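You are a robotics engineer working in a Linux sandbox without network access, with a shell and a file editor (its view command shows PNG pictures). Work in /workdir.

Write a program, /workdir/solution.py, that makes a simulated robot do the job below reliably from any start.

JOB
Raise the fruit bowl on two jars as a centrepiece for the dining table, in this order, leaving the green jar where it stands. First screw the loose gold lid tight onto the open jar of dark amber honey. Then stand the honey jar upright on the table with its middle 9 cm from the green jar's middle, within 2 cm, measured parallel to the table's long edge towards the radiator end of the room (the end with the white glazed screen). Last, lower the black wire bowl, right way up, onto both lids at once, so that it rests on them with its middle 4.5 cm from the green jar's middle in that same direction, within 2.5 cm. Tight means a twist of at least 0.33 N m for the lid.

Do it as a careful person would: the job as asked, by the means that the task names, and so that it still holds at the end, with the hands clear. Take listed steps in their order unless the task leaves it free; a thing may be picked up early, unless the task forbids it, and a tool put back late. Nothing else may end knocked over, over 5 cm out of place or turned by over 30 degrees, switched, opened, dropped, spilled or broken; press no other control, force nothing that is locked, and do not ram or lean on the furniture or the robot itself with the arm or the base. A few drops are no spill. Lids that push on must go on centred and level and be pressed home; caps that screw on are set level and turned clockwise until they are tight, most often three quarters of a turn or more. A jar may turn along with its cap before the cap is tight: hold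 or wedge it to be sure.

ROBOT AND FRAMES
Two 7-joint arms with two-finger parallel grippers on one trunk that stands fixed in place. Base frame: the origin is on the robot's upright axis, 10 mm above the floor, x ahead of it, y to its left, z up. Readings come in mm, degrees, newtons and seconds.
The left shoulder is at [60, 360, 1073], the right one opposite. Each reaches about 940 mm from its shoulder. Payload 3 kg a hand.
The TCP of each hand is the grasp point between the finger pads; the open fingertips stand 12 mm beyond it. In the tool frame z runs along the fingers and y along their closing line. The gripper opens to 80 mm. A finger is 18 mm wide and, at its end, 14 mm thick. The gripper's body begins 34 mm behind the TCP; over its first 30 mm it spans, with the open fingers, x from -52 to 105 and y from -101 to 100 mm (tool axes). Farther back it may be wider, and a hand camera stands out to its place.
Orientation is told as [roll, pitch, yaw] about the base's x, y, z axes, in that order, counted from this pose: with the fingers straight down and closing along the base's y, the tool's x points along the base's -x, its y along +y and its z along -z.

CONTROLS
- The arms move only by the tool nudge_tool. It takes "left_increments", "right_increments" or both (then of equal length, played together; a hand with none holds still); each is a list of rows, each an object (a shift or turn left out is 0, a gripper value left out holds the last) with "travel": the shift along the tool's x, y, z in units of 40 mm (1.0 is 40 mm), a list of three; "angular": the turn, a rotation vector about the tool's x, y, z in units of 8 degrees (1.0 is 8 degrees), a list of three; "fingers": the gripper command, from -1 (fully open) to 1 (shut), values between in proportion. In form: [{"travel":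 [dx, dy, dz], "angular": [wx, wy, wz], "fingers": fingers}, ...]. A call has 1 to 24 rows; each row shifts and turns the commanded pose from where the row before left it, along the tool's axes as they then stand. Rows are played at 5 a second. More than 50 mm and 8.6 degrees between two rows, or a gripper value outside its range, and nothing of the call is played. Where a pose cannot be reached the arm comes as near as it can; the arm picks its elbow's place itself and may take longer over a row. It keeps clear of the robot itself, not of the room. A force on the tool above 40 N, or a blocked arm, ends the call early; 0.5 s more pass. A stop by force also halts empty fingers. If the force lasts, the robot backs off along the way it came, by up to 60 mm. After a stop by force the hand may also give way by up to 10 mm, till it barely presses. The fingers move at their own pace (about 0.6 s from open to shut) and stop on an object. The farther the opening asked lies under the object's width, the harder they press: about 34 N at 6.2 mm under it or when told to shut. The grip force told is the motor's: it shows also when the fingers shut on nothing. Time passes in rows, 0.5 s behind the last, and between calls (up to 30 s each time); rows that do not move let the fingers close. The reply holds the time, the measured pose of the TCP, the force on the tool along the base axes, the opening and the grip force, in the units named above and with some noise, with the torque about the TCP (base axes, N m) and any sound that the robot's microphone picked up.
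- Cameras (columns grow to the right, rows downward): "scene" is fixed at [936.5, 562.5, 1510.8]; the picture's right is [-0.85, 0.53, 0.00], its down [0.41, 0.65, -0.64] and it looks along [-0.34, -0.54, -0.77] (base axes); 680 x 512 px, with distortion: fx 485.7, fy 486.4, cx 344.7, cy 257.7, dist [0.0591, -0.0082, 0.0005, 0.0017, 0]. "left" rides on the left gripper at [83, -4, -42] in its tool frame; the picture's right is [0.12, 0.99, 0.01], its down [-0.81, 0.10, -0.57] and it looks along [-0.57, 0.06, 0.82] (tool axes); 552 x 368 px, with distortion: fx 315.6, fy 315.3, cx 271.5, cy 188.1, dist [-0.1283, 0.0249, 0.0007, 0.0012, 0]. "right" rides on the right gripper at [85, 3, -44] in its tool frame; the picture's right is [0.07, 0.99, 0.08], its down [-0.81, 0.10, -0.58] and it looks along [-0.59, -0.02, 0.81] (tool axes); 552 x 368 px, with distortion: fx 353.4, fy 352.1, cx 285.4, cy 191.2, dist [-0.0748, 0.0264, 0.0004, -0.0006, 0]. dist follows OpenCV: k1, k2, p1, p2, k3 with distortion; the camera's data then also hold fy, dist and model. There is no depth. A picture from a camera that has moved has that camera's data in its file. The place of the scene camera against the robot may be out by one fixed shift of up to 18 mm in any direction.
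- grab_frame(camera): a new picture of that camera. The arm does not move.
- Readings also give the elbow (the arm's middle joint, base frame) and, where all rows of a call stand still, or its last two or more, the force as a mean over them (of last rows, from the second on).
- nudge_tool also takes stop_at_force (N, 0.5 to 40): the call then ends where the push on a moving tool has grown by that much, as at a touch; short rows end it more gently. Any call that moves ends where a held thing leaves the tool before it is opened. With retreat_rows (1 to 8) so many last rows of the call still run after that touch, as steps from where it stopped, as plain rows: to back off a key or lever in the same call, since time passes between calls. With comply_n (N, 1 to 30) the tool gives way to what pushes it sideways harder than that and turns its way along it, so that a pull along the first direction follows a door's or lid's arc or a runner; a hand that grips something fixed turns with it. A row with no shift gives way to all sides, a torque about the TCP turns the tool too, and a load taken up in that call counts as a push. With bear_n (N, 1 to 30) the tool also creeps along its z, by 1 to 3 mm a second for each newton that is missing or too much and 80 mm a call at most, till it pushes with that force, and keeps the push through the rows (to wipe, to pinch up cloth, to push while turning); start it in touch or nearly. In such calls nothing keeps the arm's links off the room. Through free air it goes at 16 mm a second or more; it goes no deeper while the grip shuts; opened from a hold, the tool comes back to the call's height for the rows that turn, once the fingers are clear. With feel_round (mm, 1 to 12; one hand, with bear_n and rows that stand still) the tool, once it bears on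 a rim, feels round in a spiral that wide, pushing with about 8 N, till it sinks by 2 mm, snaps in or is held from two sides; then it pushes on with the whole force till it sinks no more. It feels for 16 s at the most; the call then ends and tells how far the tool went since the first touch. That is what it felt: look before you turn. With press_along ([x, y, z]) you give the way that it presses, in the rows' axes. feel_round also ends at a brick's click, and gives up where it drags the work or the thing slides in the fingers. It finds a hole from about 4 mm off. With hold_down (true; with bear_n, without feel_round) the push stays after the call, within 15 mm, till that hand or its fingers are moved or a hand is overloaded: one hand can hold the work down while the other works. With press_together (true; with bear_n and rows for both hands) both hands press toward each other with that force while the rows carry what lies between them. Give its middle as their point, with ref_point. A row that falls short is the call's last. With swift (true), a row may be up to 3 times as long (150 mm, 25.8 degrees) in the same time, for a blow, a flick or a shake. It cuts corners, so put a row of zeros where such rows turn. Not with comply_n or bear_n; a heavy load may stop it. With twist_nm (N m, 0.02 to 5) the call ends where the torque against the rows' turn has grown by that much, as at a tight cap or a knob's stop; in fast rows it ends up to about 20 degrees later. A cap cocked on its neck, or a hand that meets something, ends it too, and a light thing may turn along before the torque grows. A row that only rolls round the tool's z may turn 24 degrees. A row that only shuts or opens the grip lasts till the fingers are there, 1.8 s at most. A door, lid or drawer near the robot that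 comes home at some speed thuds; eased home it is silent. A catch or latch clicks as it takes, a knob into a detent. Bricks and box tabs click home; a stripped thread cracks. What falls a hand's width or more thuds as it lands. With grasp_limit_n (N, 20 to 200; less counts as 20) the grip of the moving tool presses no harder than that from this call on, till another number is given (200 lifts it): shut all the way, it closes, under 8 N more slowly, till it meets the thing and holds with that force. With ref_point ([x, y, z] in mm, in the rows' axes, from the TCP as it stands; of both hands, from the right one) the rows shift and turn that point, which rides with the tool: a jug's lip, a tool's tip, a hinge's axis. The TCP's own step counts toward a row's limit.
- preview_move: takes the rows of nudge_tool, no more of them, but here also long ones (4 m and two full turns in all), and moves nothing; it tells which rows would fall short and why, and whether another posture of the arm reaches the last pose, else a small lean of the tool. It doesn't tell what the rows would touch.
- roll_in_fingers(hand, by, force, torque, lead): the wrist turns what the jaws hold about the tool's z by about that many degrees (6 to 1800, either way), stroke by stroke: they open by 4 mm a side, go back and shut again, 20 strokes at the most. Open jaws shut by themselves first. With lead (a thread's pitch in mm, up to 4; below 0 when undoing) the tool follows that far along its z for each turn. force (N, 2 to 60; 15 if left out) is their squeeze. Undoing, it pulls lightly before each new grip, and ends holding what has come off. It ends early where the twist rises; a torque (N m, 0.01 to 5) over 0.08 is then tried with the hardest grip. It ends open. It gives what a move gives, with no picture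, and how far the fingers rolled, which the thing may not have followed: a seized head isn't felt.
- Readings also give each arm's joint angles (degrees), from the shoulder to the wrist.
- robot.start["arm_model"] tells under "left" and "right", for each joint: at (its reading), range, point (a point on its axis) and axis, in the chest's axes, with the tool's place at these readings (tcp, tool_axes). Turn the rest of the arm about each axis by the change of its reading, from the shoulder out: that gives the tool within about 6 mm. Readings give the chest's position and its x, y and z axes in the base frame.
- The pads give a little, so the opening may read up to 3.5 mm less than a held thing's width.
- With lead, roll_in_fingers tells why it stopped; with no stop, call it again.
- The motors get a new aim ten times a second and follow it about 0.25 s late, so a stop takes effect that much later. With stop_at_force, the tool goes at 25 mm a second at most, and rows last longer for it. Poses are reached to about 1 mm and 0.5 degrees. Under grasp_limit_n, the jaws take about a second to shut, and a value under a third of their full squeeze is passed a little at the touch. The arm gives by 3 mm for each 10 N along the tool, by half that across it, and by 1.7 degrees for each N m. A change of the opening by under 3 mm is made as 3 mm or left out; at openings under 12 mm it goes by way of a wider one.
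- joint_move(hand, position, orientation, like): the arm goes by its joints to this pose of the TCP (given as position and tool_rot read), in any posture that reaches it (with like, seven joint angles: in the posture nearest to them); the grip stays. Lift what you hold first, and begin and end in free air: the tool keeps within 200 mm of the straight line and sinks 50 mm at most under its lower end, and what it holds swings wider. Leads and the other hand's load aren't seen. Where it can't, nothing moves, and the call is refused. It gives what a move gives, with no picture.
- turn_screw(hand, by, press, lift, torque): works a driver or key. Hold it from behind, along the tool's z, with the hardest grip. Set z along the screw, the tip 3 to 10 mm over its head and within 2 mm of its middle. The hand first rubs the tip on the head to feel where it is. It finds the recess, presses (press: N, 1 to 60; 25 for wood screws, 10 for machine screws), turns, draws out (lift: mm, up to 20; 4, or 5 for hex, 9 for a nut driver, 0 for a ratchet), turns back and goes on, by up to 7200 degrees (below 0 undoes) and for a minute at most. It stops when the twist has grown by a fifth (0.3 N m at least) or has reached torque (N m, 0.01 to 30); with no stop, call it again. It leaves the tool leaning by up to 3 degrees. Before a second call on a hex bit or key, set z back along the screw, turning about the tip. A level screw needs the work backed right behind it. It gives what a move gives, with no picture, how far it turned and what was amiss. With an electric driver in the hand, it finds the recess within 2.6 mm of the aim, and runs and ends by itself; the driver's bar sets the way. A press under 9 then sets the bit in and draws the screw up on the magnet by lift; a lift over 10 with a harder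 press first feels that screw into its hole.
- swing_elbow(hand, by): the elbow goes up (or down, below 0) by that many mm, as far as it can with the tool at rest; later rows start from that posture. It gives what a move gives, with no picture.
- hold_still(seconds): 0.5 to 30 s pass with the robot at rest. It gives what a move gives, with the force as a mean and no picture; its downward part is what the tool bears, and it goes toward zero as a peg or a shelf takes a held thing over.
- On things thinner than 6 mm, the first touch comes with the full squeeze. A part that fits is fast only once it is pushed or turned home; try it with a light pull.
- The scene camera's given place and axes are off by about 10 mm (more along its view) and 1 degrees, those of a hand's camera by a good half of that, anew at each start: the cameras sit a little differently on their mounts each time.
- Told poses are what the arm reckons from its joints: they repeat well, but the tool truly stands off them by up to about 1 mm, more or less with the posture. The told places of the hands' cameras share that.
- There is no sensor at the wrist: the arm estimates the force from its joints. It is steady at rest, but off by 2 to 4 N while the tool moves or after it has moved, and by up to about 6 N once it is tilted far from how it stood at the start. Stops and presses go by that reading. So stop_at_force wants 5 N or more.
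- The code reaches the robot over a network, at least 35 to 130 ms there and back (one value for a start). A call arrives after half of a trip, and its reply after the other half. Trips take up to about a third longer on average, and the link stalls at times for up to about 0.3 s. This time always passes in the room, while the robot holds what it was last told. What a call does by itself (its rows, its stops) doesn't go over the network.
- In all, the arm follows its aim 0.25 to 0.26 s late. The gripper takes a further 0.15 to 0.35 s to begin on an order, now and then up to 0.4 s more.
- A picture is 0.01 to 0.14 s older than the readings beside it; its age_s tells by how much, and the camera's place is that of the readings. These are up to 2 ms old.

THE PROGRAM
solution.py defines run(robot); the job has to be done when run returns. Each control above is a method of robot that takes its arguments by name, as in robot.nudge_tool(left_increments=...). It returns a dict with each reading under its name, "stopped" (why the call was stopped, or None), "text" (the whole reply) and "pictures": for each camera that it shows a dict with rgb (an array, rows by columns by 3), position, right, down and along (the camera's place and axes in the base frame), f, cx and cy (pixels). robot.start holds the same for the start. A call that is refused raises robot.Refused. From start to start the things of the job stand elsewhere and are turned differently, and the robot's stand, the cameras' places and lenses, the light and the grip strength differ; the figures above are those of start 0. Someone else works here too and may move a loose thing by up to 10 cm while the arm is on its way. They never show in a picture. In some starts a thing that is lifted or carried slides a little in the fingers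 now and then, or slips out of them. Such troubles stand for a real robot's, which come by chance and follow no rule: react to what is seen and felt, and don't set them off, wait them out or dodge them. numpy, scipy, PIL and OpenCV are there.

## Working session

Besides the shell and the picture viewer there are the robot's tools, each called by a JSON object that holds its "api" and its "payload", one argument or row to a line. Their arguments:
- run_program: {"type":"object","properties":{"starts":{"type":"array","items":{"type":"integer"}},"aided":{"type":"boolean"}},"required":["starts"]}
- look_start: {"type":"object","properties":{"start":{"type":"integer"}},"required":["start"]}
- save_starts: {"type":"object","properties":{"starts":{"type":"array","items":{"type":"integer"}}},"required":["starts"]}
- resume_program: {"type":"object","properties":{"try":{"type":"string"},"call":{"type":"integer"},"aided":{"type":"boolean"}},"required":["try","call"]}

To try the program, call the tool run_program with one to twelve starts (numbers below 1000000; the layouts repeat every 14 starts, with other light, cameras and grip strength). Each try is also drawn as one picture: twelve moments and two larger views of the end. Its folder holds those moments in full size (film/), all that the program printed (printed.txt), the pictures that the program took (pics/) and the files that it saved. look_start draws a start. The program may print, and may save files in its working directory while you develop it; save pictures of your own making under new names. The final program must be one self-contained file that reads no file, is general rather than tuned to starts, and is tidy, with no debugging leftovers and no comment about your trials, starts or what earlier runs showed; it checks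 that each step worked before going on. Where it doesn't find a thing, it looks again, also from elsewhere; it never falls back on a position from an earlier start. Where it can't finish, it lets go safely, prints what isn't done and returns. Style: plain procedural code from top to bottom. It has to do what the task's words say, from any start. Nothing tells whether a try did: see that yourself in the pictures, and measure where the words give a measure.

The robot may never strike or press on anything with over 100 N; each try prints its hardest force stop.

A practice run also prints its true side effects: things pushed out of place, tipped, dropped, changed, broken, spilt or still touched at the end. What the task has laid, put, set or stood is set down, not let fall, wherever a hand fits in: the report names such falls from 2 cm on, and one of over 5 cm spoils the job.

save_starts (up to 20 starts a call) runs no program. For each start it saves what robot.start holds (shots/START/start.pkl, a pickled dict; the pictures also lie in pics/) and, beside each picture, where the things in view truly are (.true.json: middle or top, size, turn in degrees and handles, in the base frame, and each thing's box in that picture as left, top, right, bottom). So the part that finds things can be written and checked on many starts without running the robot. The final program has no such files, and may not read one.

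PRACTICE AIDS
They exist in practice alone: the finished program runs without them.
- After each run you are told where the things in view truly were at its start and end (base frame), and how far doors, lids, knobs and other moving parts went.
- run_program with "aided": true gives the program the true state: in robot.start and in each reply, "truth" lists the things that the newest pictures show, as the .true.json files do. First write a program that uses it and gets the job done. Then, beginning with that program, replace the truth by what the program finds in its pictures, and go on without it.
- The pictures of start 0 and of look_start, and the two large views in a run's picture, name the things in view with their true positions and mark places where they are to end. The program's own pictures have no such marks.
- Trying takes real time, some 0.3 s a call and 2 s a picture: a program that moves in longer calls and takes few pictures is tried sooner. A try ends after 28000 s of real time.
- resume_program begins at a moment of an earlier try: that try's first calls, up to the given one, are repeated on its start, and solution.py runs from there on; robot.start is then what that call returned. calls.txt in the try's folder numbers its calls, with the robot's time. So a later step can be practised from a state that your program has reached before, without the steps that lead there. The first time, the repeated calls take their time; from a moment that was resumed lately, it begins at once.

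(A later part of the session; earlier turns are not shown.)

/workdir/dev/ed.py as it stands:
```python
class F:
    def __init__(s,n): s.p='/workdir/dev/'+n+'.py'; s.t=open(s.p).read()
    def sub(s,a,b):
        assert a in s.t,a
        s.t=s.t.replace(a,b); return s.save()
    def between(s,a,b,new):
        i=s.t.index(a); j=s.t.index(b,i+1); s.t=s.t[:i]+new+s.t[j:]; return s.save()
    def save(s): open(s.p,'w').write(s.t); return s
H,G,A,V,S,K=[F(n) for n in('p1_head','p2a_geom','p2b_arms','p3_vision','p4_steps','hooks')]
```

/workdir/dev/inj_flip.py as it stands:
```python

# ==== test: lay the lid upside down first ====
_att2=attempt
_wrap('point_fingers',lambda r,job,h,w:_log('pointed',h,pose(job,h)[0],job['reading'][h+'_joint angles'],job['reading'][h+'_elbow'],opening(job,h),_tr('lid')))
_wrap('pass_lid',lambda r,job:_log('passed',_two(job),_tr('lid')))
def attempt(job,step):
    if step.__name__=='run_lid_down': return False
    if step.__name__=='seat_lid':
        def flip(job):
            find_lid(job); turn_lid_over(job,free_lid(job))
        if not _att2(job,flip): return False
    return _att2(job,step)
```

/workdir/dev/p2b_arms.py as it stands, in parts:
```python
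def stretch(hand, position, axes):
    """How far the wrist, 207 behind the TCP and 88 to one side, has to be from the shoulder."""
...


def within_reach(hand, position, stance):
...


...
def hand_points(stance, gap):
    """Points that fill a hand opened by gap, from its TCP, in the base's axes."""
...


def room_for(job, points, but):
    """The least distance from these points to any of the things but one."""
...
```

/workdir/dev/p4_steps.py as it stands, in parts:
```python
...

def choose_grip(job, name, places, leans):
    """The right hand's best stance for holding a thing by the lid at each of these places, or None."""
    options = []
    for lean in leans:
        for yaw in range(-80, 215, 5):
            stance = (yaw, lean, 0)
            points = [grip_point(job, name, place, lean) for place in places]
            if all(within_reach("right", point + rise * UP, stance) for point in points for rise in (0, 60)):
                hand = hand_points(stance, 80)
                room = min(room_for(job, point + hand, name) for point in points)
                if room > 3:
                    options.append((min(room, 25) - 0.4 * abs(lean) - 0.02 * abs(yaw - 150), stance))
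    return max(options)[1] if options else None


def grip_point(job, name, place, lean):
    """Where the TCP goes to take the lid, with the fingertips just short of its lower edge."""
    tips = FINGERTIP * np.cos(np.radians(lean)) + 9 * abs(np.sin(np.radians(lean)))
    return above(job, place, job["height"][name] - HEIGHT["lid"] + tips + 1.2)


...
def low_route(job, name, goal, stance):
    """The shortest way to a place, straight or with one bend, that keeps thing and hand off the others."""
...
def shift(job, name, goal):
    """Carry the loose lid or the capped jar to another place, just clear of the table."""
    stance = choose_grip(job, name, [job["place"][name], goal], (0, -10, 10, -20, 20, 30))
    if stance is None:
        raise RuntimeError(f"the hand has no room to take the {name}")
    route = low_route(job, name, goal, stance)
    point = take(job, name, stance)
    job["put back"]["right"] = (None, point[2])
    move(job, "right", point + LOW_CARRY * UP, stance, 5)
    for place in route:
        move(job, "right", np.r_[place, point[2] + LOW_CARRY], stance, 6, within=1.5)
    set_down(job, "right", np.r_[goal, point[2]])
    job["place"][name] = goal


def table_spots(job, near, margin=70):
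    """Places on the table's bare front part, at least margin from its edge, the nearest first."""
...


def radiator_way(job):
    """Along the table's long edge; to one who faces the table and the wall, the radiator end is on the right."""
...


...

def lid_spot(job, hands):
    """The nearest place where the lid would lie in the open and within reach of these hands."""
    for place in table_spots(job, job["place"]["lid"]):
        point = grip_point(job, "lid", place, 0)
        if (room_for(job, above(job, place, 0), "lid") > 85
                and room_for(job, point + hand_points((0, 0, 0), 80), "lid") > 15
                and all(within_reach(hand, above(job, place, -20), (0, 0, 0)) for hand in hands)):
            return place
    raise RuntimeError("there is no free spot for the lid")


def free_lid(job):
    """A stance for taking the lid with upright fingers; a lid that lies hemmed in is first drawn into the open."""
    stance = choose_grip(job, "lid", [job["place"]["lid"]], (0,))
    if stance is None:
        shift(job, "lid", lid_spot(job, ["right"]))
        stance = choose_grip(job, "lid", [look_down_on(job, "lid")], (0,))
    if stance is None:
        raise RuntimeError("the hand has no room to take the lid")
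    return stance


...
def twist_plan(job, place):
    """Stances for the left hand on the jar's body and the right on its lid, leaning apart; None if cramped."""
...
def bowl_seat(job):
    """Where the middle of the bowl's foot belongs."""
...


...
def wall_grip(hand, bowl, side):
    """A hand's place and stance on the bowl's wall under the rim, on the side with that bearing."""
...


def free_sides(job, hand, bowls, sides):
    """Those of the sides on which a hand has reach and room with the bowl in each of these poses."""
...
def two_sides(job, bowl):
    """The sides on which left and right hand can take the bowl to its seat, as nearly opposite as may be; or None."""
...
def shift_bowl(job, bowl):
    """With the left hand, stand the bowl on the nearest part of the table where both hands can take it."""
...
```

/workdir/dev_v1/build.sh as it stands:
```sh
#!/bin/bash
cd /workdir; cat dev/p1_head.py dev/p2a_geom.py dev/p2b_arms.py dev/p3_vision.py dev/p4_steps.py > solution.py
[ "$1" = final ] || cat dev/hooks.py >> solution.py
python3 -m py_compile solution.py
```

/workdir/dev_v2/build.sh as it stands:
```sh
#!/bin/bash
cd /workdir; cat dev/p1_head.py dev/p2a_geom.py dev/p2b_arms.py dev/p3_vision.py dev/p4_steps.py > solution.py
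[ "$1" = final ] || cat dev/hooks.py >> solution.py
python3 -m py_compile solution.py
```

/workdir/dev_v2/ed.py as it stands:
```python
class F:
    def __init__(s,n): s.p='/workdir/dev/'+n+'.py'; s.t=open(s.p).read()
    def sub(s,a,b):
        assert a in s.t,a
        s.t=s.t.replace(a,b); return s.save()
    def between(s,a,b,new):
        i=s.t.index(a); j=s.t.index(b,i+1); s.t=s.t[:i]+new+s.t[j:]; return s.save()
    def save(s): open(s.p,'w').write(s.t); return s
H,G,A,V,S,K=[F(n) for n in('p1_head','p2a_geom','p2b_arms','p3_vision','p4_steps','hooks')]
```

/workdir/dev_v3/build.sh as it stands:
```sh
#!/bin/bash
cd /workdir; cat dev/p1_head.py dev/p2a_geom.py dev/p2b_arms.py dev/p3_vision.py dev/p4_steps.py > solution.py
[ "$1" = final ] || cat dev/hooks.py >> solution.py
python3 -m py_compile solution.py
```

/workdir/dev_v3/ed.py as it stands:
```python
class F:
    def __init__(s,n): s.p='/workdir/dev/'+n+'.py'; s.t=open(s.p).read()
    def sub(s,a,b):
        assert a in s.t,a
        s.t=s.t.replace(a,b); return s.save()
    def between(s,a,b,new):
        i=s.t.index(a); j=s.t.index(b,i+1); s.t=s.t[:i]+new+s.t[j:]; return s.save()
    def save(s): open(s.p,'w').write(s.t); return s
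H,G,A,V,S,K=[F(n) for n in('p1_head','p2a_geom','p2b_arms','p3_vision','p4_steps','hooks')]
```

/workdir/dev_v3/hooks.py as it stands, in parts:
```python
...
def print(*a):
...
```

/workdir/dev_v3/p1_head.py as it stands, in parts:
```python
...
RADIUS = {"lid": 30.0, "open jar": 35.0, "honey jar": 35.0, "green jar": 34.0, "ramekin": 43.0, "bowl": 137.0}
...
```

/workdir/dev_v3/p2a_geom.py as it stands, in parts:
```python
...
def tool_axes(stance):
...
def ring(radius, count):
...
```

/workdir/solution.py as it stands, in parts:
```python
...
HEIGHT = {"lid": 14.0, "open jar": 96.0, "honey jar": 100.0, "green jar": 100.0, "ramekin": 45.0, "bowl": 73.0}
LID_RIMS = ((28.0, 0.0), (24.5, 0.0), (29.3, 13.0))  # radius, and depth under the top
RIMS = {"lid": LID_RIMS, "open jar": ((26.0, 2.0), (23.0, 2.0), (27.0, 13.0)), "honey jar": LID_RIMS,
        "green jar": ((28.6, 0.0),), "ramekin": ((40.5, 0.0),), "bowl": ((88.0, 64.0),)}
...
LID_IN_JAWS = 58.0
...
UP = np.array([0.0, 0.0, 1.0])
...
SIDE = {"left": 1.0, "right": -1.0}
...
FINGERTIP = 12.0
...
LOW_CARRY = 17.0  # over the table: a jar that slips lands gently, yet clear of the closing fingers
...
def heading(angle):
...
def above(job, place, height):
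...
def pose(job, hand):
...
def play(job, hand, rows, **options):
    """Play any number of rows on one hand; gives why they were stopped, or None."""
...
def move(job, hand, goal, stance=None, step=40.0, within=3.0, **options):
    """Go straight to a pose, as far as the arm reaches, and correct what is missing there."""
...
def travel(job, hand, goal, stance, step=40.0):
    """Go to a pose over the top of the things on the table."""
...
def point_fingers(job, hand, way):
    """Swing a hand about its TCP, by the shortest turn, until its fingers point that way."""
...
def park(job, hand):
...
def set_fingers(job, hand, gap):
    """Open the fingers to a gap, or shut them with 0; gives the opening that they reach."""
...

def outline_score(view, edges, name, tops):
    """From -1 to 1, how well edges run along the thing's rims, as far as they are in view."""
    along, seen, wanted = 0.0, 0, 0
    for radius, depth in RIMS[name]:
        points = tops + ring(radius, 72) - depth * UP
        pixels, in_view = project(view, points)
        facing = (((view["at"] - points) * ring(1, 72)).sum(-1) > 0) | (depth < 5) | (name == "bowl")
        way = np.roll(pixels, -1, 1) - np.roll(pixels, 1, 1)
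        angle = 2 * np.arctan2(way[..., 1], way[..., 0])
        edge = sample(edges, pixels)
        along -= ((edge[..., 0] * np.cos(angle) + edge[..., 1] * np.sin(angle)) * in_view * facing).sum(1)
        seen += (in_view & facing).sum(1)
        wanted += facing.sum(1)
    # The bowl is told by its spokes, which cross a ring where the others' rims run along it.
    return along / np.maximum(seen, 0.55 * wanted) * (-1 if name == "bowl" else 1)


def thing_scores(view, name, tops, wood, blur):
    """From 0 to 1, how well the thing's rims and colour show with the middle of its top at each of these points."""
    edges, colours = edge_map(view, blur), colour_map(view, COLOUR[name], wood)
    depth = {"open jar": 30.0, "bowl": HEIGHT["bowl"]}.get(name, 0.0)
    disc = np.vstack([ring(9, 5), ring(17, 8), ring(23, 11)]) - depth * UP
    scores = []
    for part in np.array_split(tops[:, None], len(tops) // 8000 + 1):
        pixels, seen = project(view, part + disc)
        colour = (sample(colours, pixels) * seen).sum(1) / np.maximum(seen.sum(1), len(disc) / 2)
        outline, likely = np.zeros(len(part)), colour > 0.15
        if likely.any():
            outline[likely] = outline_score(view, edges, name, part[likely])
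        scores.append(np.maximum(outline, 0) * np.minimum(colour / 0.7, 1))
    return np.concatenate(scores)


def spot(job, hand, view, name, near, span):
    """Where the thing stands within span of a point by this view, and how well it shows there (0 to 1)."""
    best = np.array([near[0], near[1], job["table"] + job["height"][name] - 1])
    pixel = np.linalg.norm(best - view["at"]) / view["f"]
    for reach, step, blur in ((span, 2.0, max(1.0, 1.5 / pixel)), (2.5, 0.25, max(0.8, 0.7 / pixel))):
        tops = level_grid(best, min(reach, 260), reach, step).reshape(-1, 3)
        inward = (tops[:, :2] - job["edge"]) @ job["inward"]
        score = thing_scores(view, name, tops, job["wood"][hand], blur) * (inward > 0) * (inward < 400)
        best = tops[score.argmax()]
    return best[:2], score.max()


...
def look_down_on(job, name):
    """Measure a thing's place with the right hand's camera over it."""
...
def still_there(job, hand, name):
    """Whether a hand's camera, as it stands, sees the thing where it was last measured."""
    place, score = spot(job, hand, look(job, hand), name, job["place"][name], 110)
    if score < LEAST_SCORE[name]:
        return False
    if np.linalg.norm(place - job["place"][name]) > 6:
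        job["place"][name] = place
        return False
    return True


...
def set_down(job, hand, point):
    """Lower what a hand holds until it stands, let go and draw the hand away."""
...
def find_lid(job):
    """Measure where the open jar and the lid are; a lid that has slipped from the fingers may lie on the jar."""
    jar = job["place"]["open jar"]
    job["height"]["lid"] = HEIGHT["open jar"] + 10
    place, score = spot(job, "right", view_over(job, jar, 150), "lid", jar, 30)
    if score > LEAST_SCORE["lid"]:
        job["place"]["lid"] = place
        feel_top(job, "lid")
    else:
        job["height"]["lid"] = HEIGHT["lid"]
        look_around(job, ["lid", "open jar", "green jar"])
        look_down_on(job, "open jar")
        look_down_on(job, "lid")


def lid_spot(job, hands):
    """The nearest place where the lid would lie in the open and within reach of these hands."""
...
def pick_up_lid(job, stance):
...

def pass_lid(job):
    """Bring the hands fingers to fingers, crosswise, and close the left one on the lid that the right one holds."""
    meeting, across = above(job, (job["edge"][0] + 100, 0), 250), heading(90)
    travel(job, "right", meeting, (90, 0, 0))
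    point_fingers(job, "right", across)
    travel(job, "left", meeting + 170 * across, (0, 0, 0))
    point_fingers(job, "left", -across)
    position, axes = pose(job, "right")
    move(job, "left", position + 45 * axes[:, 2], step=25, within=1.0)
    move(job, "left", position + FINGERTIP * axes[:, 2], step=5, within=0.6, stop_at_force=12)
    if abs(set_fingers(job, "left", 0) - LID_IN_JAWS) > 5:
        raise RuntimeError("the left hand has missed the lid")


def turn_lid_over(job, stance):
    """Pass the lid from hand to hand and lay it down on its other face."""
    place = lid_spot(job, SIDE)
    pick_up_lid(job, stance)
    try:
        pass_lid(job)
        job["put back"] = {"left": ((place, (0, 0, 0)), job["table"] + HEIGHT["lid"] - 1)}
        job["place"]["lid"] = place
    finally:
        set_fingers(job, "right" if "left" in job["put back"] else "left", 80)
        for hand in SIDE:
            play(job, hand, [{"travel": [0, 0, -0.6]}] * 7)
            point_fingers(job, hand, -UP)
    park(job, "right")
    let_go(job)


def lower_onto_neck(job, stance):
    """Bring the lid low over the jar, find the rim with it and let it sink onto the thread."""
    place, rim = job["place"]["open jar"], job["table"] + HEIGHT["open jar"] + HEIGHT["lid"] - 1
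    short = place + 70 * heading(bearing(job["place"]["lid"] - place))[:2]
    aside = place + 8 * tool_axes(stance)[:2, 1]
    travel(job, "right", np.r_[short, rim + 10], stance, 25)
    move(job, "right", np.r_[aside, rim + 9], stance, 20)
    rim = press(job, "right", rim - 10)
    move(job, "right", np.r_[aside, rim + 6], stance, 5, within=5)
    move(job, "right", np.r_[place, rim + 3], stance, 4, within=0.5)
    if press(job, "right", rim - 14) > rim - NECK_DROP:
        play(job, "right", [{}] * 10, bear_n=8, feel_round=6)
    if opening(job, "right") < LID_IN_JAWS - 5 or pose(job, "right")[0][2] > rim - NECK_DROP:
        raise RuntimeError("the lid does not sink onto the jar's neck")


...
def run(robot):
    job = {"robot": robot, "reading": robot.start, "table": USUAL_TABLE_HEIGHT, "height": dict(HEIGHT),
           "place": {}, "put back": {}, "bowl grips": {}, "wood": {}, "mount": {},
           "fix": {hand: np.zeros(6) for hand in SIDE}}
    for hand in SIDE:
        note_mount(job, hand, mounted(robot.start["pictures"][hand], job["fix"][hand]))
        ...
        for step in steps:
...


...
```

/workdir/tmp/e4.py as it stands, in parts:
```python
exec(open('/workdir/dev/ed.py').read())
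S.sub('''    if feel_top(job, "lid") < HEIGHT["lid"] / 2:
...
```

View /workdir/tmp/ud.png

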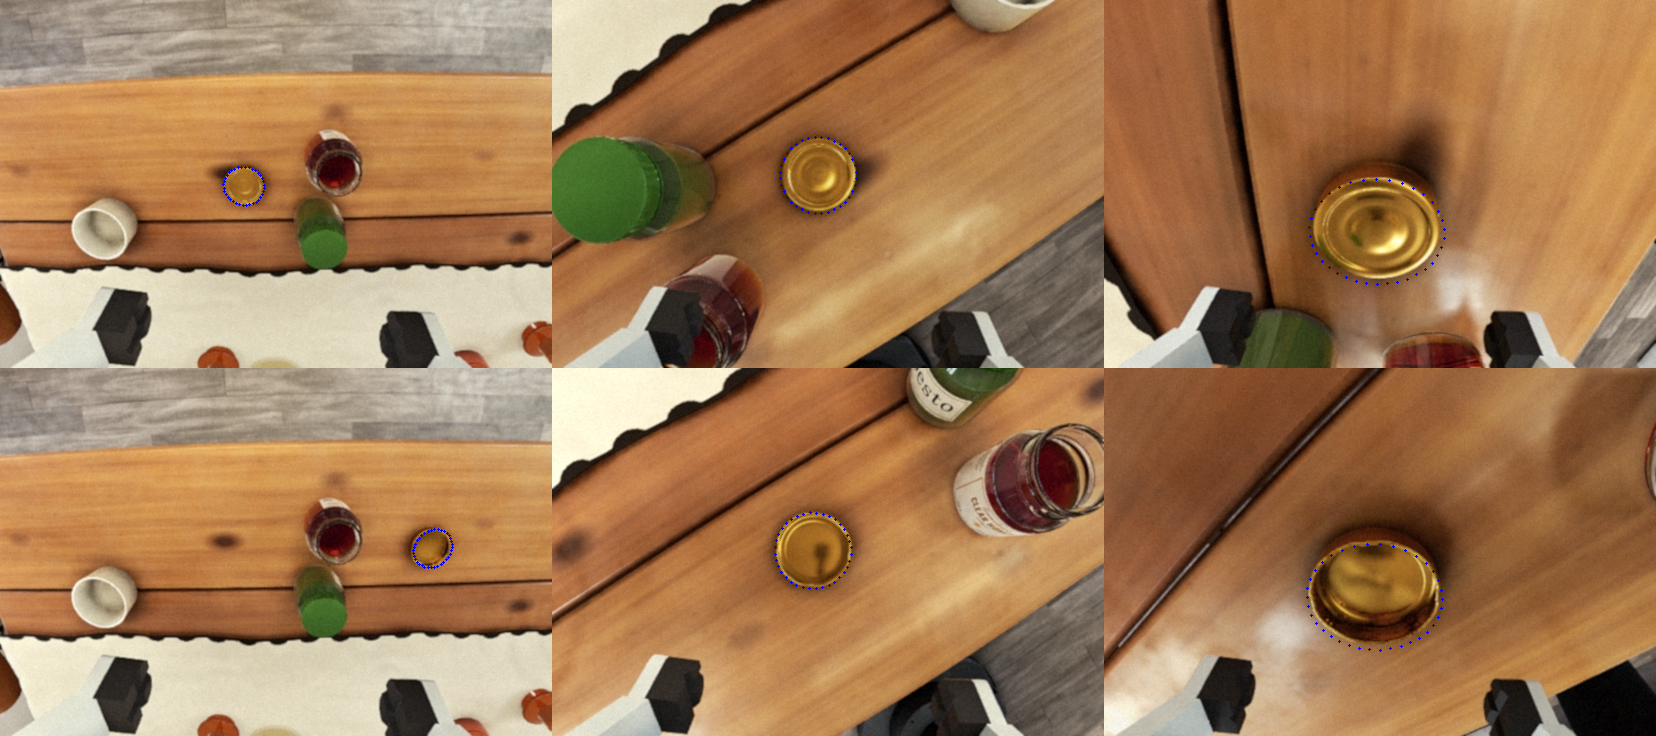

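```bash
cd /workdir && python3 - <<'EOF'
exec(open('/workdir/dev/ed.py').read())
H.sub('''RIMS = {"lid": LID_RIMS,''','''UPTURNED_LID_RIMS = ((28.8, 0.0),)
RIMS = {"lid": LID_RIMS,''')
V.sub("def outline_score(view, edges, name, tops):","def outline_score(view, edges, name, rims, tops):")
V.sub("for radius, depth in RIMS[name]:","for radius, depth in rims:")
V.sub("def thing_scores(view, name, tops, wood, blur):","def thing_scores(view, name, rims, tops, wood, blur):")
V.sub("outline_score(view, edges, name, part[likely])","outline_score(view, edges, name, rims, part[likely])")
V.sub('''        score = thing_scores(view, name, tops, job["wood"][hand], blur) * (inward > 0) * (inward < 400)
''','''        score = thing_scores(view, name, job["rims"][name], tops, job["wood"][hand], blur)
        score *= (inward > 0) & (inward < 400)
''')
S.sub('''np.linalg.norm(place - job["place"][name]) > 6:''','''np.linalg.norm(place - job["place"][name]) > 9:''')
S.between('def pass_lid(job):','def lower_onto_neck','''def pass_lid(job):
    """Bring the hands fingers to fingers, crosswise, and close the left one on the lid that the right one holds."""
    point_fingers(job, "right", heading(90))
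    position, axes = pose(job, "right")
    travel(job, "left", position + 170 * axes[:, 2], (0, 0, 0))
    point_fingers(job, "left", -axes[:, 2])
    move(job, "left", position + 45 * axes[:, 2], step=25, within=1.0)
    move(job, "left", position + FINGERTIP * axes[:, 2], step=5, within=0.6, stop_at_force=12)
    if abs(set_fingers(job, "left", 0) - LID_IN_JAWS) > 5:
        raise RuntimeError("the left hand has missed the lid")


def turn_lid_over(job, stance):
    """Pass the upturned lid from hand to hand and lay it down right way up."""
    point = above(job, lid_spot(job, SIDE), HEIGHT["lid"] - 1)
    job["rims"]["lid"] = UPTURNED_LID_RIMS
    look_down_on(job, "lid")
    pick_up_lid(job, stance)
    travel(job, "right", above(job, (job["edge"][0] + 100, 0), 250), (90, 0, 0))
    try:
        pass_lid(job)
        job["put back"] = {"left": ((point[:2], (0, 0, 0)), point[2])}
    finally:
        set_fingers(job, "right" if "left" in job["put back"] else "left", 80)
        for hand in SIDE:
            play(job, hand, [{"travel": [0, 0, -0.6]}] * 7)
            point_fingers(job, hand, -UP)
    park(job, "right")
    travel(job, "left", point + LOW_CARRY * UP, (0, 0, 0))
    set_down(job, "left", point)
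    job["place"]["lid"] = point[:2]
    park(job, "left")


''')
S.sub('''    job["height"]["lid"] = HEIGHT["open jar"] + 10
''','''    job["rims"]["lid"], job["height"]["lid"] = LID_RIMS, HEIGHT["open jar"] + 10
''')
S.sub('''"height": dict(HEIGHT),
           "place": {},''','''"height": dict(HEIGHT),
           "rims": dict(RIMS), "place": {},''')
EOF
sed -i 's/find_lid(job); turn_lid_over(job,free_lid(job))/find_lid(job); g=globals(); u=g["UPTURNED_LID_RIMS"]; g["UPTURNED_LID_RIMS"]=LID_RIMS\n            try: turn_lid_over(job,free_lid(job))\n            finally: g["UPTURNED_LID_RIMS"]=u/' dev/inj_flip.py
dev/build.sh && cat dev/inj_flip.py >> solution.py && python3 -c "import solution"
```

```text
(no output)
```

{"api": "run_program", "payload": {
  "starts": [79,82,83,84,85,86,87,88,89,90,91,92],
  "aided": true
}}

```text
start 79: the program ran to its end; ended at 474 s after 284 calls; force stops 0; side effects: none; picture: runs/037_start79/film.png
truly, at the start (base frame, mm): honey jar middle [683.0, -62.0, 788.0], turned -84.0 degrees; dining table top [720.0, 88.0, 740.0], turned -176.0 degrees; wire fruit bowl middle [783.0, 466.0, 776.0], turned -165.0 degrees; lid middle [748.0, -180.0, 747.0], turned -176.0 degrees
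truly, at the end (base frame, mm): honey jar middle [685.0, -63.0, 788.0], turned -100.0 degrees; dining table top [720.0, 88.0, 740.0], turned -176.0 degrees; wire fruit bowl middle [783.0, 466.0, 776.0], turned -165.0 degrees; lid middle [685.0, -63.0, 835.0], turned 13.0 degrees; jar of pesto middle [756.0, 131.0, 790.0], turned -176.0 degrees; ramekin middle [732.0, -441.0, 762.0], turned -173.0 degrees; table runner middle [1045.0, 110.0, 739.0], its own corners [[1159.0, 870.0, 710.0], [836.0, 845.0, 707.0], [926.0, -640.0, 714.0], [1250.0, -624.0, 718.0]], 100% lying open
The lid lies upside down; turning it over.
seat_lid: there is no free spot for the lid
The lid lies upside down; turning it over.
seat_lid: there is no free spot for the lid
The lid lies upside down; turning it over.
Not done: screwing the lid tight; standing the honey jar by the green jar; resting the bowl on both lids.

start 82: the program ran to its end; ended at 358 s after 221 calls; force stops 0; side effects: none; picture: runs/037_start82/film.png
truly, at the start (base frame, mm): honey jar middle [571.0, -208.0, 775.0], turned 65.0 degrees; dining table top [689.0, 22.0, 727.0], turned 177.0 degrees; wire fruit bowl middle [662.0, 199.0, 763.0], turned 87.0 degrees; lid middle [685.0, -249.0, 734.0], turned 177.0 degrees; ramekin middle [644.0, -499.0, 749.0], turned -170.0 degrees; jar of pesto middle [789.0, -19.0, 777.0], turned 177.0 degrees; spotted candle middle [1032.0, 280.0, 871.0], turned 177.0 degrees
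truly, at the end (base frame, mm): honey jar middle [572.0, -208.0, 775.0], turned 55.0 degrees; dining table top [689.0, 22.0, 727.0], turned 177.0 degrees; wire fruit bowl middle [662.0, 199.0, 763.0], turned 87.0 degrees; lid middle [572.0, -208.0, 822.0], turned 81.0 degrees; jar of pesto middle [789.0, -19.0, 777.0], turned 177.0 degrees; ramekin middle [644.0, -499.0, 749.0], turned -170.0 degrees
The lid lies upside down; turning it over.
Not done: screwing the lid tight; standing the honey jar by the green jar; resting the bowl on both lids.

start 83: the program ran to its end; ended at 351 s after 226 calls; force stops 0; side effects: none; picture: runs/037_start83/film.png
truly, at the start (base frame, mm): honey jar middle [654.0, -65.0, 782.0], turned -96.0 degrees; dining table top [693.0, 36.0, 734.0], turned -179.0 degrees; wire fruit bowl middle [747.0, 422.0, 771.0], turned 140.0 degrees; lid middle [710.0, -234.0, 741.0], turned -179.0 degrees; jar of pesto middle [750.0, 110.0, 784.0], turned -179.0 degrees; ramekin middle [686.0, -454.0, 757.0], turned 146.0 degrees
truly, at the end (base frame, mm): honey jar middle [654.0, -64.0, 782.0], turned -97.0 degrees; dining table top [693.0, 36.0, 734.0], turned -179.0 degrees; wire fruit bowl middle [747.0, 422.0, 771.0], turned 140.0 degrees; lid middle [654.0, -64.0, 829.0], turned 133.0 degrees; jar of pesto middle [750.0, 110.0, 784.0], turned -179.0 degrees; table runner middle [1019.0, 43.0, 734.0], its own corners [[1165.0, 798.0, 705.0], [841.0, 786.0, 702.0], [868.0, -700.0, 708.0], [1193.0, -698.0, 712.0]], 100% lying open; ramekin middle [686.0, -454.0, 757.0], turned 146.0 degrees
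The lid lies upside down; turning it over.
Not done: screwing the lid tight; standing the honey jar by the green jar; resting the bowl on both lids.

start 84: the program ran to its end; ended at 262 s after 181 calls; force stops 0; side effects: none; picture: runs/037_start84/film.png
truly, at the start (base frame, mm): honey jar middle [660.0, -70.0, 773.0], turned 165.0 degrees; dining table top [665.0, 36.0, 725.0], turned -175.0 degrees; wire fruit bowl middle [660.0, 212.0, 762.0], turned -73.0 degrees; lid middle [698.0, -232.0, 732.0], turned -175.0 degrees; jar of pesto middle [728.0, 28.0, 775.0], turned -175.0 degrees
truly, at the end (base frame, mm): honey jar middle [660.0, -70.0, 773.0], turned 165.0 degrees; dining table top [665.0, 36.0, 725.0], turned -175.0 degrees; wire fruit bowl middle [660.0, 212.0, 762.0], turned -73.0 degrees; lid middle [698.0, -232.0, 732.0], turned -175.0 degrees; jar of pesto middle [728.0, 28.0, 775.0], turned -175.0 degrees; ramekin middle [777.0, -519.0, 748.0], turned -140.0 degrees
flip: there is no free spot for the lid
flip: there is no free spot for the lid
flip: there is no free spot for the lid
flip: there is no free spot for the lid
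flip: there is no free spot for the lid
flip: there is no free spot for the lid
Not done: screwing the lid tight; standing the honey jar by the green jar; resting the bowl on both lids.

start 85: the program ran to its end; ended at 365 s after 227 calls; force stops 0; side effects: none; picture: runs/037_start85/film.png
truly, at the start (base frame, mm): honey jar middle [627.0, -80.0, 782.0], turned -3.0 degrees; dining table top [708.0, 71.0, 734.0], turned -173.0 degrees; wire fruit bowl middle [651.0, 412.0, 770.0], turned -172.0 degrees; lid middle [749.0, -196.0, 741.0], turned -173.0 degrees; ramekin middle [733.0, -464.0, 756.0], turned 169.0 degrees; jar of pesto middle [793.0, -35.0, 784.0], turned -173.0 degrees
truly, at the end (base frame, mm): honey jar middle [629.0, -78.0, 782.0], turned -9.0 degrees; dining table top [708.0, 71.0, 734.0], turned -173.0 degrees; wire fruit bowl middle [651.0, 412.0, 770.0], turned -172.0 degrees; lid middle [629.0, -78.0, 829.0], turned 90.0 degrees; jar of pesto middle [793.0, -35.0, 784.0], turned -173.0 degrees
The lid lies upside down; turning it over.
Not done: screwing the lid tight; standing the honey jar by the green jar; resting the bowl on both lids.

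start 86: the program ran to its end; ended at 256 s after 182 calls; force stops 0; side effects: none; picture: runs/037_start86/film.png
truly, at the start (base frame, mm): honey jar middle [657.0, -69.0, 783.0], turned -71.0 degrees; dining table top [702.0, 76.0, 735.0], turned -173.0 degrees; wire fruit bowl middle [753.0, 217.0, 772.0], turned -85.0 degrees; lid middle [743.0, -192.0, 742.0], turned -173.0 degrees; jar of pesto middle [819.0, -148.0, 785.0], turned -173.0 degrees; ramekin middle [799.0, -415.0, 758.0], turned 174.0 degrees
truly, at the end (base frame, mm): honey jar middle [657.0, -69.0, 783.0], turned -71.0 degrees; dining table top [702.0, 76.0, 735.0], turned -173.0 degrees; wire fruit bowl middle [753.0, 217.0, 772.0], turned -85.0 degrees; jar of pesto middle [819.0, -148.0, 785.0], turned -173.0 degrees; lid middle [743.0, -192.0, 742.0], turned -173.0 degrees; ramekin middle [799.0, -415.0, 758.0], turned 174.0 degrees; spotted candle middle [1104.0, -220.0, 880.0], turned -173.0 degrees
flip: there is no free spot for the lid
flip: there is no free spot for the lid
flip: there is no free spot for the lid
flip: there is no free spot for the lid
flip: there is no free spot for the lid
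flip: there is no free spot for the lid
Not done: screwing the lid tight; standing the honey jar by the green jar; resting the bowl on both lids.

start 87: the program ran to its end; ended at 359 s after 224 calls; force stops 0; side effects: none; picture: runs/037_start87/film.png
truly, at the start (base frame, mm): honey jar middle [534.0, -283.0, 776.0], turned 5.0 degrees; dining table top [653.0, -53.0, 728.0], turned 178.0 degrees; wire fruit bowl middle [770.0, 172.0, 765.0], turned 2.0 degrees; jar of pesto middle [687.0, -133.0, 778.0], turned 178.0 degrees; lid middle [653.0, -324.0, 735.0], turned 178.0 degrees
truly, at the end (base frame, mm): honey jar middle [536.0, -282.0, 776.0], turned -3.0 degrees; dining table top [653.0, -53.0, 728.0], turned 178.0 degrees; wire fruit bowl middle [770.0, 172.0, 765.0], turned 2.0 degrees; lid middle [536.0, -282.0, 823.0], turned -178.0 degrees; jar of pesto middle [687.0, -133.0, 778.0], turned 178.0 degrees; ramekin middle [633.0, -624.0, 750.0], turned 161.0 degrees
The lid lies upside down; turning it over.
Not done: screwing the lid tight; standing the honey jar by the green jar; resting the bowl on both lids.

start 88: the program ran to its end; ended at 368 s after 231 calls; force stops 0; side effects: none; picture: runs/037_start88/film.png
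truly, at the start (base frame, mm): honey jar middle [570.0, 21.0, 786.0], turned -108.0 degrees; dining table top [676.0, 60.0, 738.0], turned 180.0 degrees; wire fruit bowl middle [710.0, 298.0, 774.0], turned -83.0 degrees; jar of pesto middle [724.0, 27.0, 788.0], turned 180.0 degrees; lid middle [686.0, -210.0, 745.0], turned 180.0 degrees; ramekin middle [676.0, -440.0, 760.0], turned 130.0 degrees
truly, at the end (base frame, mm): honey jar middle [571.0, 22.0, 786.0], turned -114.0 degrees; dining table top [676.0, 60.0, 738.0], turned 180.0 degrees; wire fruit bowl middle [710.0, 298.0, 774.0], turned -83.0 degrees; lid middle [571.0, 22.0, 833.0], turned 141.0 degrees; jar of pesto middle [724.0, 27.0, 788.0], turned 180.0 degrees; table runner middle [1001.0, 60.0, 738.0], its own corners [[1166.0, 811.0, 709.0], [841.0, 807.0, 705.0], [833.0, -680.0, 712.0], [1158.0, -685.0, 716.0]], 100% lying open
The lid lies upside down; turning it over.
Not done: screwing the lid tight; standing the honey jar by the green jar; resting the bowl on both lids.

start 89: the program ran to its end; ended at 356 s after 226 calls; force stops 0; side effects: none; picture: runs/037_start89/film.png
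truly, at the start (base frame, mm): honey jar middle [669.0, -111.0, 780.0], turned -104.0 degrees; dining table top [696.0, 28.0, 732.0], turned -176.0 degrees; wire fruit bowl middle [777.0, 388.0, 770.0], turned -86.0 degrees; lid middle [723.0, -241.0, 739.0], turned -176.0 degrees; jar of pesto middle [758.0, -86.0, 782.0], turned -176.0 degrees
truly, at the end (base frame, mm): honey jar middle [671.0, -111.0, 780.0], turned -120.0 degrees; dining table top [696.0, 28.0, 732.0], turned -176.0 degrees; wire fruit bowl middle [777.0, 388.0, 770.0], turned -86.0 degrees; lid middle [671.0, -111.0, 828.0], turned 174.0 degrees; jar of pesto middle [758.0, -86.0, 782.0], turned -176.0 degrees; table runner middle [1021.0, 48.0, 732.0], its own corners [[1137.0, 808.0, 703.0], [813.0, 784.0, 700.0], [900.0, -701.0, 706.0], [1225.0, -686.0, 711.0]], 100% lying open; spotted candle middle [1082.0, -288.0, 877.0], turned -176.0 degrees
The lid lies upside down; turning it over.
Not done: screwing the lid tight; standing the honey jar by the green jar; resting the bowl on both lids.

start 90: the program ran to its end; ended at 360 s after 222 calls; force stops 0; side effects: none; picture: runs/037_start90/film.png
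truly, at the start (base frame, mm): honey jar middle [594.0, -171.0, 776.0], turned 81.0 degrees; dining table top [678.0, 87.0, 728.0], turned -178.0 degrees; wire fruit bowl middle [677.0, 404.0, 765.0], turned -174.0 degrees; jar of pesto middle [686.0, 39.0, 778.0], turned -178.0 degrees; ramekin middle [701.0, -389.0, 751.0], turned 137.0 degrees; lid middle [700.0, -182.0, 735.0], turned -178.0 degrees
truly, at the end (base frame, mm): honey jar middle [595.0, -171.0, 776.0], turned 77.0 degrees; dining table top [678.0, 87.0, 728.0], turned -178.0 degrees; wire fruit bowl middle [677.0, 404.0, 765.0], turned -174.0 degrees; lid middle [595.0, -171.0, 823.0], turned 144.0 degrees; jar of pesto middle [686.0, 39.0, 778.0], turned -178.0 degrees; ramekin middle [701.0, -389.0, 751.0], turned 137.0 degrees
The lid lies upside down; turning it over.
Not done: screwing the lid tight; standing the honey jar by the green jar; resting the bowl on both lids.

start 91: the program ran to its end; ended at 524 s after 325 calls; force stops 0; side effects: none; picture: runs/037_start91/film.png
truly, at the start (base frame, mm): honey jar middle [559.0, 29.0, 791.0], turned 86.0 degrees; dining table top [655.0, 109.0, 743.0], turned -173.0 degrees; wire fruit bowl middle [636.0, 419.0, 780.0], turned 95.0 degrees; lid middle [697.0, -158.0, 750.0], turned -173.0 degrees; ramekin middle [767.0, -384.0, 766.0], turned -175.0 degrees; jar of pesto middle [665.0, -7.0, 793.0], turned -173.0 degrees
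truly, at the end (base frame, mm): honey jar middle [559.0, 29.0, 791.0], turned 81.0 degrees; dining table top [655.0, 109.0, 743.0], turned -173.0 degrees; wire fruit bowl middle [636.0, 419.0, 780.0], turned 95.0 degrees; lid middle [559.0, 29.0, 838.0], turned 113.0 degrees; jar of pesto middle [665.0, -7.0, 793.0], turned -173.0 degrees; table runner middle [978.0, 147.0, 743.0], its own corners [[1054.0, 912.0, 714.0], [732.0, 870.0, 711.0], [899.0, -608.0, 717.0], [1222.0, -575.0, 722.0]], 100% lying open
flip: stopped in row 5 (right hand): the held thing left the tool; the commanded pose is now the measured one
The lid lies upside down; turning it over.
seat_lid: stopped in row 3 (left hand): the held thing left the tool; the commanded pose is now the measured one
The lid lies upside down; turning it over.
Not done: screwing the lid tight; standing the honey jar by the green jar; resting the bowl on both lids.

start 92: the program ran to its end; ended at 260 s after 182 calls; force stops 0; side effects: none; picture: runs/037_start92/film.png
truly, at the start (base frame, mm): honey jar middle [669.0, -84.0, 775.0], turned -2.0 degrees; dining table top [686.0, 19.0, 727.0], turned 177.0 degrees; wire fruit bowl middle [714.0, 281.0, 764.0], turned 177.0 degrees; lid middle [682.0, -251.0, 734.0], turned 177.0 degrees; jar of pesto middle [794.0, -94.0, 777.0], turned 177.0 degrees
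truly, at the end (base frame, mm): honey jar middle [669.0, -84.0, 775.0], turned -2.0 degrees; dining table top [686.0, 19.0, 727.0], turned 177.0 degrees; wire fruit bowl middle [714.0, 281.0, 764.0], turned 177.0 degrees; lid middle [682.0, -251.0, 734.0], turned 177.0 degrees; jar of pesto middle [794.0, -94.0, 777.0], turned 177.0 degrees; ramekin middle [689.0, -557.0, 750.0], turned 125.0 degrees; spotted candle middle [1033.0, -339.0, 872.0], turned 177.0 degrees
flip: there is no free spot for the lid
flip: there is no free spot for the lid
flip: there is no free spot for the lid
flip: there is no free spot for the lid
flip: there is no free spot for the lid
flip: there is no free spot for the lid
Not done: screwing the lid tight; standing the honey jar by the green jar; resting the bowl on both lids.
```

```bash
cd /workdir && python3 - <<'EOF'
exec(open('/workdir/dev/ed.py').read())
S.between('def choose_grip','def grip_point','''def choose_grip(job, hand, name, places, leans=(0,)):
    """A hand's best stance for holding a thing by the lid at each of these places, or None."""
    options = []
    for lean in leans:
        points = [grip_point(job, name, place, lean) for place in places]
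        for inward_yaw in range(-80, 215, 5):
            stance = (-SIDE[hand] * inward_yaw, lean, 0)
            if all(within_reach(hand, point + rise * UP, stance) for point in points for rise in (0, 60)):
                body = hand_points(stance, 80)
                room = min(room_for(job, point + body, name) for point in points)
                if room > 3:
                    options.append((min(room, 25) - 0.4 * abs(lean) - 0.02 * abs(inward_yaw - 150), stance))
    return max(options)[1] if options else None


''')
S.sub('choose_grip(job, name, [job["place"][name], goal]','choose_grip(job, "right", name, [job["place"][name], goal]')
S.sub('choose_grip(job, "lid", [job["place"]["lid"]], (0,))','choose_grip(job, "right", "lid", [job["place"]["lid"]])')
S.sub('choose_grip(job, "lid", [look_down_on(job, "lid")], (0,))','choose_grip(job, "right", "lid", [look_down_on(job, "lid")])')
S.between('def lid_spot','def free_lid','''def lid_spot(job, hands):
    """The nearest place where the lid would lie in the open and well within reach of these hands."""
    for place in table_spots(job, job["place"]["lid"], 60):
        point = above(job, place, 0)
        if room_for(job, point, "lid") > 65 and all(choose_grip(job, hand, "lid", point + ring(12, 4)) for hand in hands):
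            return place
    raise RuntimeError("there is no free spot for the lid")


''')
S.between('def turn_lid_over','def lower_onto_neck','''def turn_lid_over(job, stance):
    """Pass the upturned lid from hand to hand and lay it down right way up."""
    place = lid_spot(job, SIDE)
    point, laying = grip_point(job, "lid", place, 0), choose_grip(job, "left", "lid", [place])
    job["rims"]["lid"] = UPTURNED_LID_RIMS
    look_down_on(job, "lid")
    pick_up_lid(job, stance)
    travel(job, "right", above(job, (job["edge"][0] + 100, 0), 250), (90, 0, 0))
    try:
        pass_lid(job)
        job["put back"] = {"left": ((place, laying), point[2])}
    finally:
        set_fingers(job, "right" if "left" in job["put back"] else "left", 80)
        for hand in SIDE:
            play(job, hand, [{"travel": [0, 0, -0.6]}] * 7)
            point_fingers(job, hand, -UP)
    park(job, "right")
    travel(job, "left", point + LOW_CARRY * UP, laying)
    set_down(job, "left", point)
    job["place"]["lid"] = place
    park(job, "left")


''')
EOF
cat > tmp/plan.py <<'EOF'
import sys,time,collections
for f in ('p1_head','p2a_geom','p2b_arms','p3_vision','p4_steps'): exec(open(f'/workdir/dev/{f}.py').read())
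from multiprocessing import Pool
def layout(seed):
    g=np.random.default_rng(seed); U=g.uniform
    while True:
        c=np.array([U(653,720),U(-53,109)]); a=U(-3,7); X,Y=heading(a)[:2],heading(a+90)[:2]
        P={'open jar':(U(-111,-12),U(-255,-39)),'lid':(10,-270),'green jar':(U(-4,114),U(-237,73)),'bowl':(U(-36,119),U(134,385)),'ramekin':(U(-40,76),U(-575,-477))}
        P={k:c+v[0]*X+v[1]*Y for k,v in P.items()}
        if all(np.linalg.norm(P[i]-P[j])>RADIUS[i]+RADIUS[j]+20 for i in P for j in P if i<j): break
    e=c-147*X; e=e-Y*e[1]/Y[1]
    return {'table':U(725,743),'height':dict(HEIGHT),'place':P,'edge':e,'inward':X}
def pshift(job,name,goal):
    st=choose_grip(job,'right',name,[job['place'][name],goal],(0,-10,10,-20,20,30))
    if st is None: raise RuntimeError('no grip '+name)
    low_route(job,name,goal,st); job['place'][name]=goal
def one(seed):
    job=layout(seed); out=[]; t=time.time(); P0={k:v.round() for k,v in job['place'].items()}; stage='lid'
    try: lid_spot(job,SIDE)
    except RuntimeError: out.append('(no flip spot)')
    t1=time.time()-t
    try:
        if choose_grip(job,'right','lid',[job['place']['lid']]) is None: out.append('(lid shift)'); pshift(job,'lid',lid_spot(job,['right']))
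        del job['place']['lid']; job['place']['honey jar']=p=job['place'].pop('open jar'); stage='twist'
        if twist_plan(job,p) is None:
            out.append('(jar shift)')
            q=next((e for e in table_spots(job,p) if twist_plan(job,e)),None)
            if q is None: raise RuntimeError('no twist place')
            pshift(job,'honey jar',q)
        stage='stand'
        pshift(job,'honey jar',job['place']['green jar']+90*radiator_way(job))
        stage='bowl'
        bowl=np.r_[above(job,job['place']['bowl'],0),0,0,1]
        if not two_sides(job,bowl):
            out.append('(bowl shift)')
            try: shift_bowl(job,bowl)
            except KeyError: pass
    except RuntimeError as e: out.append(stage+': '+str(e)); print(seed,out,P0,job['edge'].round())
    return out,t1
if __name__=='__main__':
    R=Pool(4).map(one,range(int(sys.argv[1])))
    print(collections.Counter(x for r,_ in R for x in r),max(t for _,t in R))
EOF
nproc; time OMP_NUM_THREADS=1 python3 tmp/plan.py 300
```

```text
2
92 ['(bowl shift)', 'bowl: there is no place where both hands can take the bowl'] {'open jar': array([ 617., -288.]), 'lid': array([ 706., -311.]), 'green jar': array([ 792., -266.]), 'bowl': array([655., 253.]), 'ramekin': array([ 663., -601.])} [546.   0.]
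209 ['(jar shift)', '(bowl shift)', 'bowl: there is no place where both hands can take the bowl'] {'open jar': array([ 697., -204.]), 'lid': array([ 727., -315.]), 'green jar': array([ 804., -251.]), 'bowl': array([685., 220.]), 'ramekin': array([ 692., -569.])} [569.   0.]
215 ['(bowl shift)', 'bowl: there is no place where both hands can take the bowl'] {'open jar': array([ 657., -103.]), 'lid': array([ 694., -287.]), 'green jar': array([ 794., -244.]), 'bowl': array([745., 285.]), 'ramekin': array([ 748., -586.])} [520.   0.]
27 ['(bowl shift)', 'bowl: there is no place where both hands can take the bowl'] {'open jar': array([619., -54.]), 'lid': array([ 701., -272.]), 'green jar': array([ 782., -239.]), 'bowl': array([701., 205.]), 'ramekin': array([ 752., -540.])} [553.   0.]
257 ['(jar shift)', '(bowl shift)', 'bowl: there is no place where both hands can take the bowl'] {'open jar': array([687.,  33.]), 'lid': array([ 725., -185.]), 'green jar': array([737., 156.]), 'bowl': array([750., 461.]), 'ramekin': array([ 692., -452.])} [560.   0.]
41 ['(jar shift)', '(bowl shift)', 'bowl: there is no place where both hands can take the bowl'] {'open jar': array([660., -44.]), 'lid': array([ 727., -268.]), 'green jar': array([ 821., -215.]), 'bowl': array([789., 177.]), 'ramekin': array([ 715., -516.])} [564.   0.]
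105 ['(bowl shift)', 'bowl: there is no place where both hands can take the bowl'] {'open jar': array([629., -59.]), 'lid': array([ 696., -163.]), 'green jar': array([717., 144.]), 'bowl': array([754., 393.]), 'ramekin': array([ 670., -412.])} [545.   0.]
110 ['(jar shift)', '(bowl shift)', 'bowl: there is no place where both hands can take the bowl'] {'open jar': array([ 669., -177.]), 'lid': array([ 745., -239.]), 'green jar': array([ 830., -178.]), 'bowl': array([777., 193.]), 'ramekin': array([ 765., -491.])} [570.   0.]
208 ['(jar shift)', '(bowl shift)', 'bowl: there is no place where both hands can take the bowl'] {'open jar': array([ 696., -141.]), 'lid': array([ 722., -315.]), 'green jar': array([ 802., -218.]), 'bowl': array([695., 244.]), 'ramekin': array([ 674., -527.])} [567.   0.]
270 ['(bowl shift)', 'bowl: there is no place where both hands can take the bowl'] {'open jar': array([ 652., -133.]), 'lid': array([ 709., -295.]), 'green jar': array([ 808., -213.]), 'bowl': array([689., 182.]), 'ramekin': array([ 672., -526.])} [558.   0.]
246 ['(jar shift)', 'stand: there is no free way for the honey jar'] {'open jar': array([630., -82.]), 'lid': array([ 700., -248.]), 'green jar': array([ 695., -162.]), 'bowl': array([710., 356.]), 'ramekin': array([ 735., -516.])} [549.   0.]
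Counter({'(bowl shift)': 131, '(jar shift)': 124, '(no flip spot)': 11, 'bowl: there is no place where both hands can take the bowl': 10, '(lid shift)': 3, 'stand: there is no free way for the honey jar': 1}) 17.975234746932983
real	3m26.387s
user	6m41.537s
sys	0m0.188s
```

```bash
cd /workdir && cat > tmp/plan2.py <<'EOF'
exec(open('/workdir/tmp/plan.py').read().split("if __name__")[0])
for seed in (92,209,215,27,257,41,105,110,208,270):
    job=layout(seed); del job['place']['lid'],job['place']['open jar']
    job['place']['honey jar']=job['place']['green jar']+90*radiator_way(job)
    seat=np.r_[bowl_seat(job),0,0,1]; bowl=np.r_[above(job,job['place']['bowl'],0),0,0,1]
    print(seed,seat[:2].round(),bowl[:2].round())
    for nm,b in (('seat',seat),('bowl',bowl)):
        l=free_sides(job,'left',[b],range(60,216,5)); r=free_sides(job,'right',[b],range(-215,-59,5))
        print('   ',nm,'L',l[:1],l[-1:],'R',r[:1],r[-1:],'minstretch',[int(min(stretch(h,p,tool_axes(s)) for p,s in (wall_grip(h,b,a*SIDE[h]) for a in range(60,216,5)))) for h in SIDE])
job=layout(246); print(job)
EOF
python3 tmp/plan2.py; grep -h " wall " runs/035_*/log.txt | awk '{print $4,$5}' | paste -sd' '
```

```text
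92 [ 793. -311.] [655. 253.]
    seat L [] [] R [-215] [-85] minstretch [717, 458]
    bowl L [60] [215] R [-190] [-80] minstretch [350, 590]
209 [ 804. -296.] [685. 220.]
    seat L [] [] R [-215] [-85] minstretch [715, 470]
    bowl L [60] [215] R [-195] [-80] minstretch [384, 588]
215 [ 796. -289.] [745. 285.]
    seat L [] [] R [-215] [-85] minstretch [705, 463]
    bowl L [70] [215] R [-155] [-120] minstretch [428, 674]
27 [ 780. -284.] [701. 205.]
    seat L [] [] R [-215] [-80] minstretch [689, 448]
    bowl L [60] [215] R [-195] [-85] minstretch [402, 591]
257 [739. 111.] [750. 461.]
    seat L [65] [215] R [-210] [-80] minstretch [446, 549]
    bowl L [85] [215] R [] [] minstretch [437, 804]
41 [ 822. -260.] [789. 177.]
    seat L [] [] R [-215] [-90] minstretch [705, 492]
    bowl L [80] [215] R [-180] [-105] minstretch [488, 639]
105 [716.  99.] [754. 393.]
    seat L [60] [215] R [-215] [-70] minstretch [429, 523]
    bowl L [80] [215] R [] [] minstretch [433, 756]
110 [ 833. -223.] [777. 193.]
    seat L [] [] R [-215] [-90] minstretch [692, 509]
    bowl L [75] [215] R [-180] [-105] minstretch [475, 640]
208 [ 801. -263.] [695. 244.]
    seat L [] [] R [-215] [-85] minstretch [691, 471]
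    bowl L [60] [215] R [-185] [-90] minstretch [386, 611]
270 [ 807. -258.] [689. 182.]
    seat L [] [] R [-215] [-85] minstretch [692, 477]
    bowl L [60] [215] R [-200] [-75] minstretch [393, 564]
{'table': 736.1784778194391, 'height': {'lid': 14.0, 'open jar': 96.0, 'honey jar': 100.0, 'green jar': 100.0, 'ramekin': 45.0, 'bowl': 73.0}, 'place': {'open jar': array([629.861177  , -82.48378218]), 'lid': array([ 700.30952287, -247.7821114 ]), 'green jar': array([ 695.00421913, -161.92054184]), 'bowl': array([709.55246035, 355.97028883]), 'ramekin': array([ 735.19680844, -516.11388596])}, 'edge': array([548.53406559,   0.        ]), 'inward': array([ 0.99977476, -0.0212232 ])}
left 150 left 90 right -105 left 120 right -105 left 150 left 90 right -135 left 150 left 90 right -105 left 150 left 90 right -120 left 90 right -105 left 90 right -120 left 150 left 90 right -120 left 150 left 90 right -120 left 150 left 90 right -120 left 100 right -110
```

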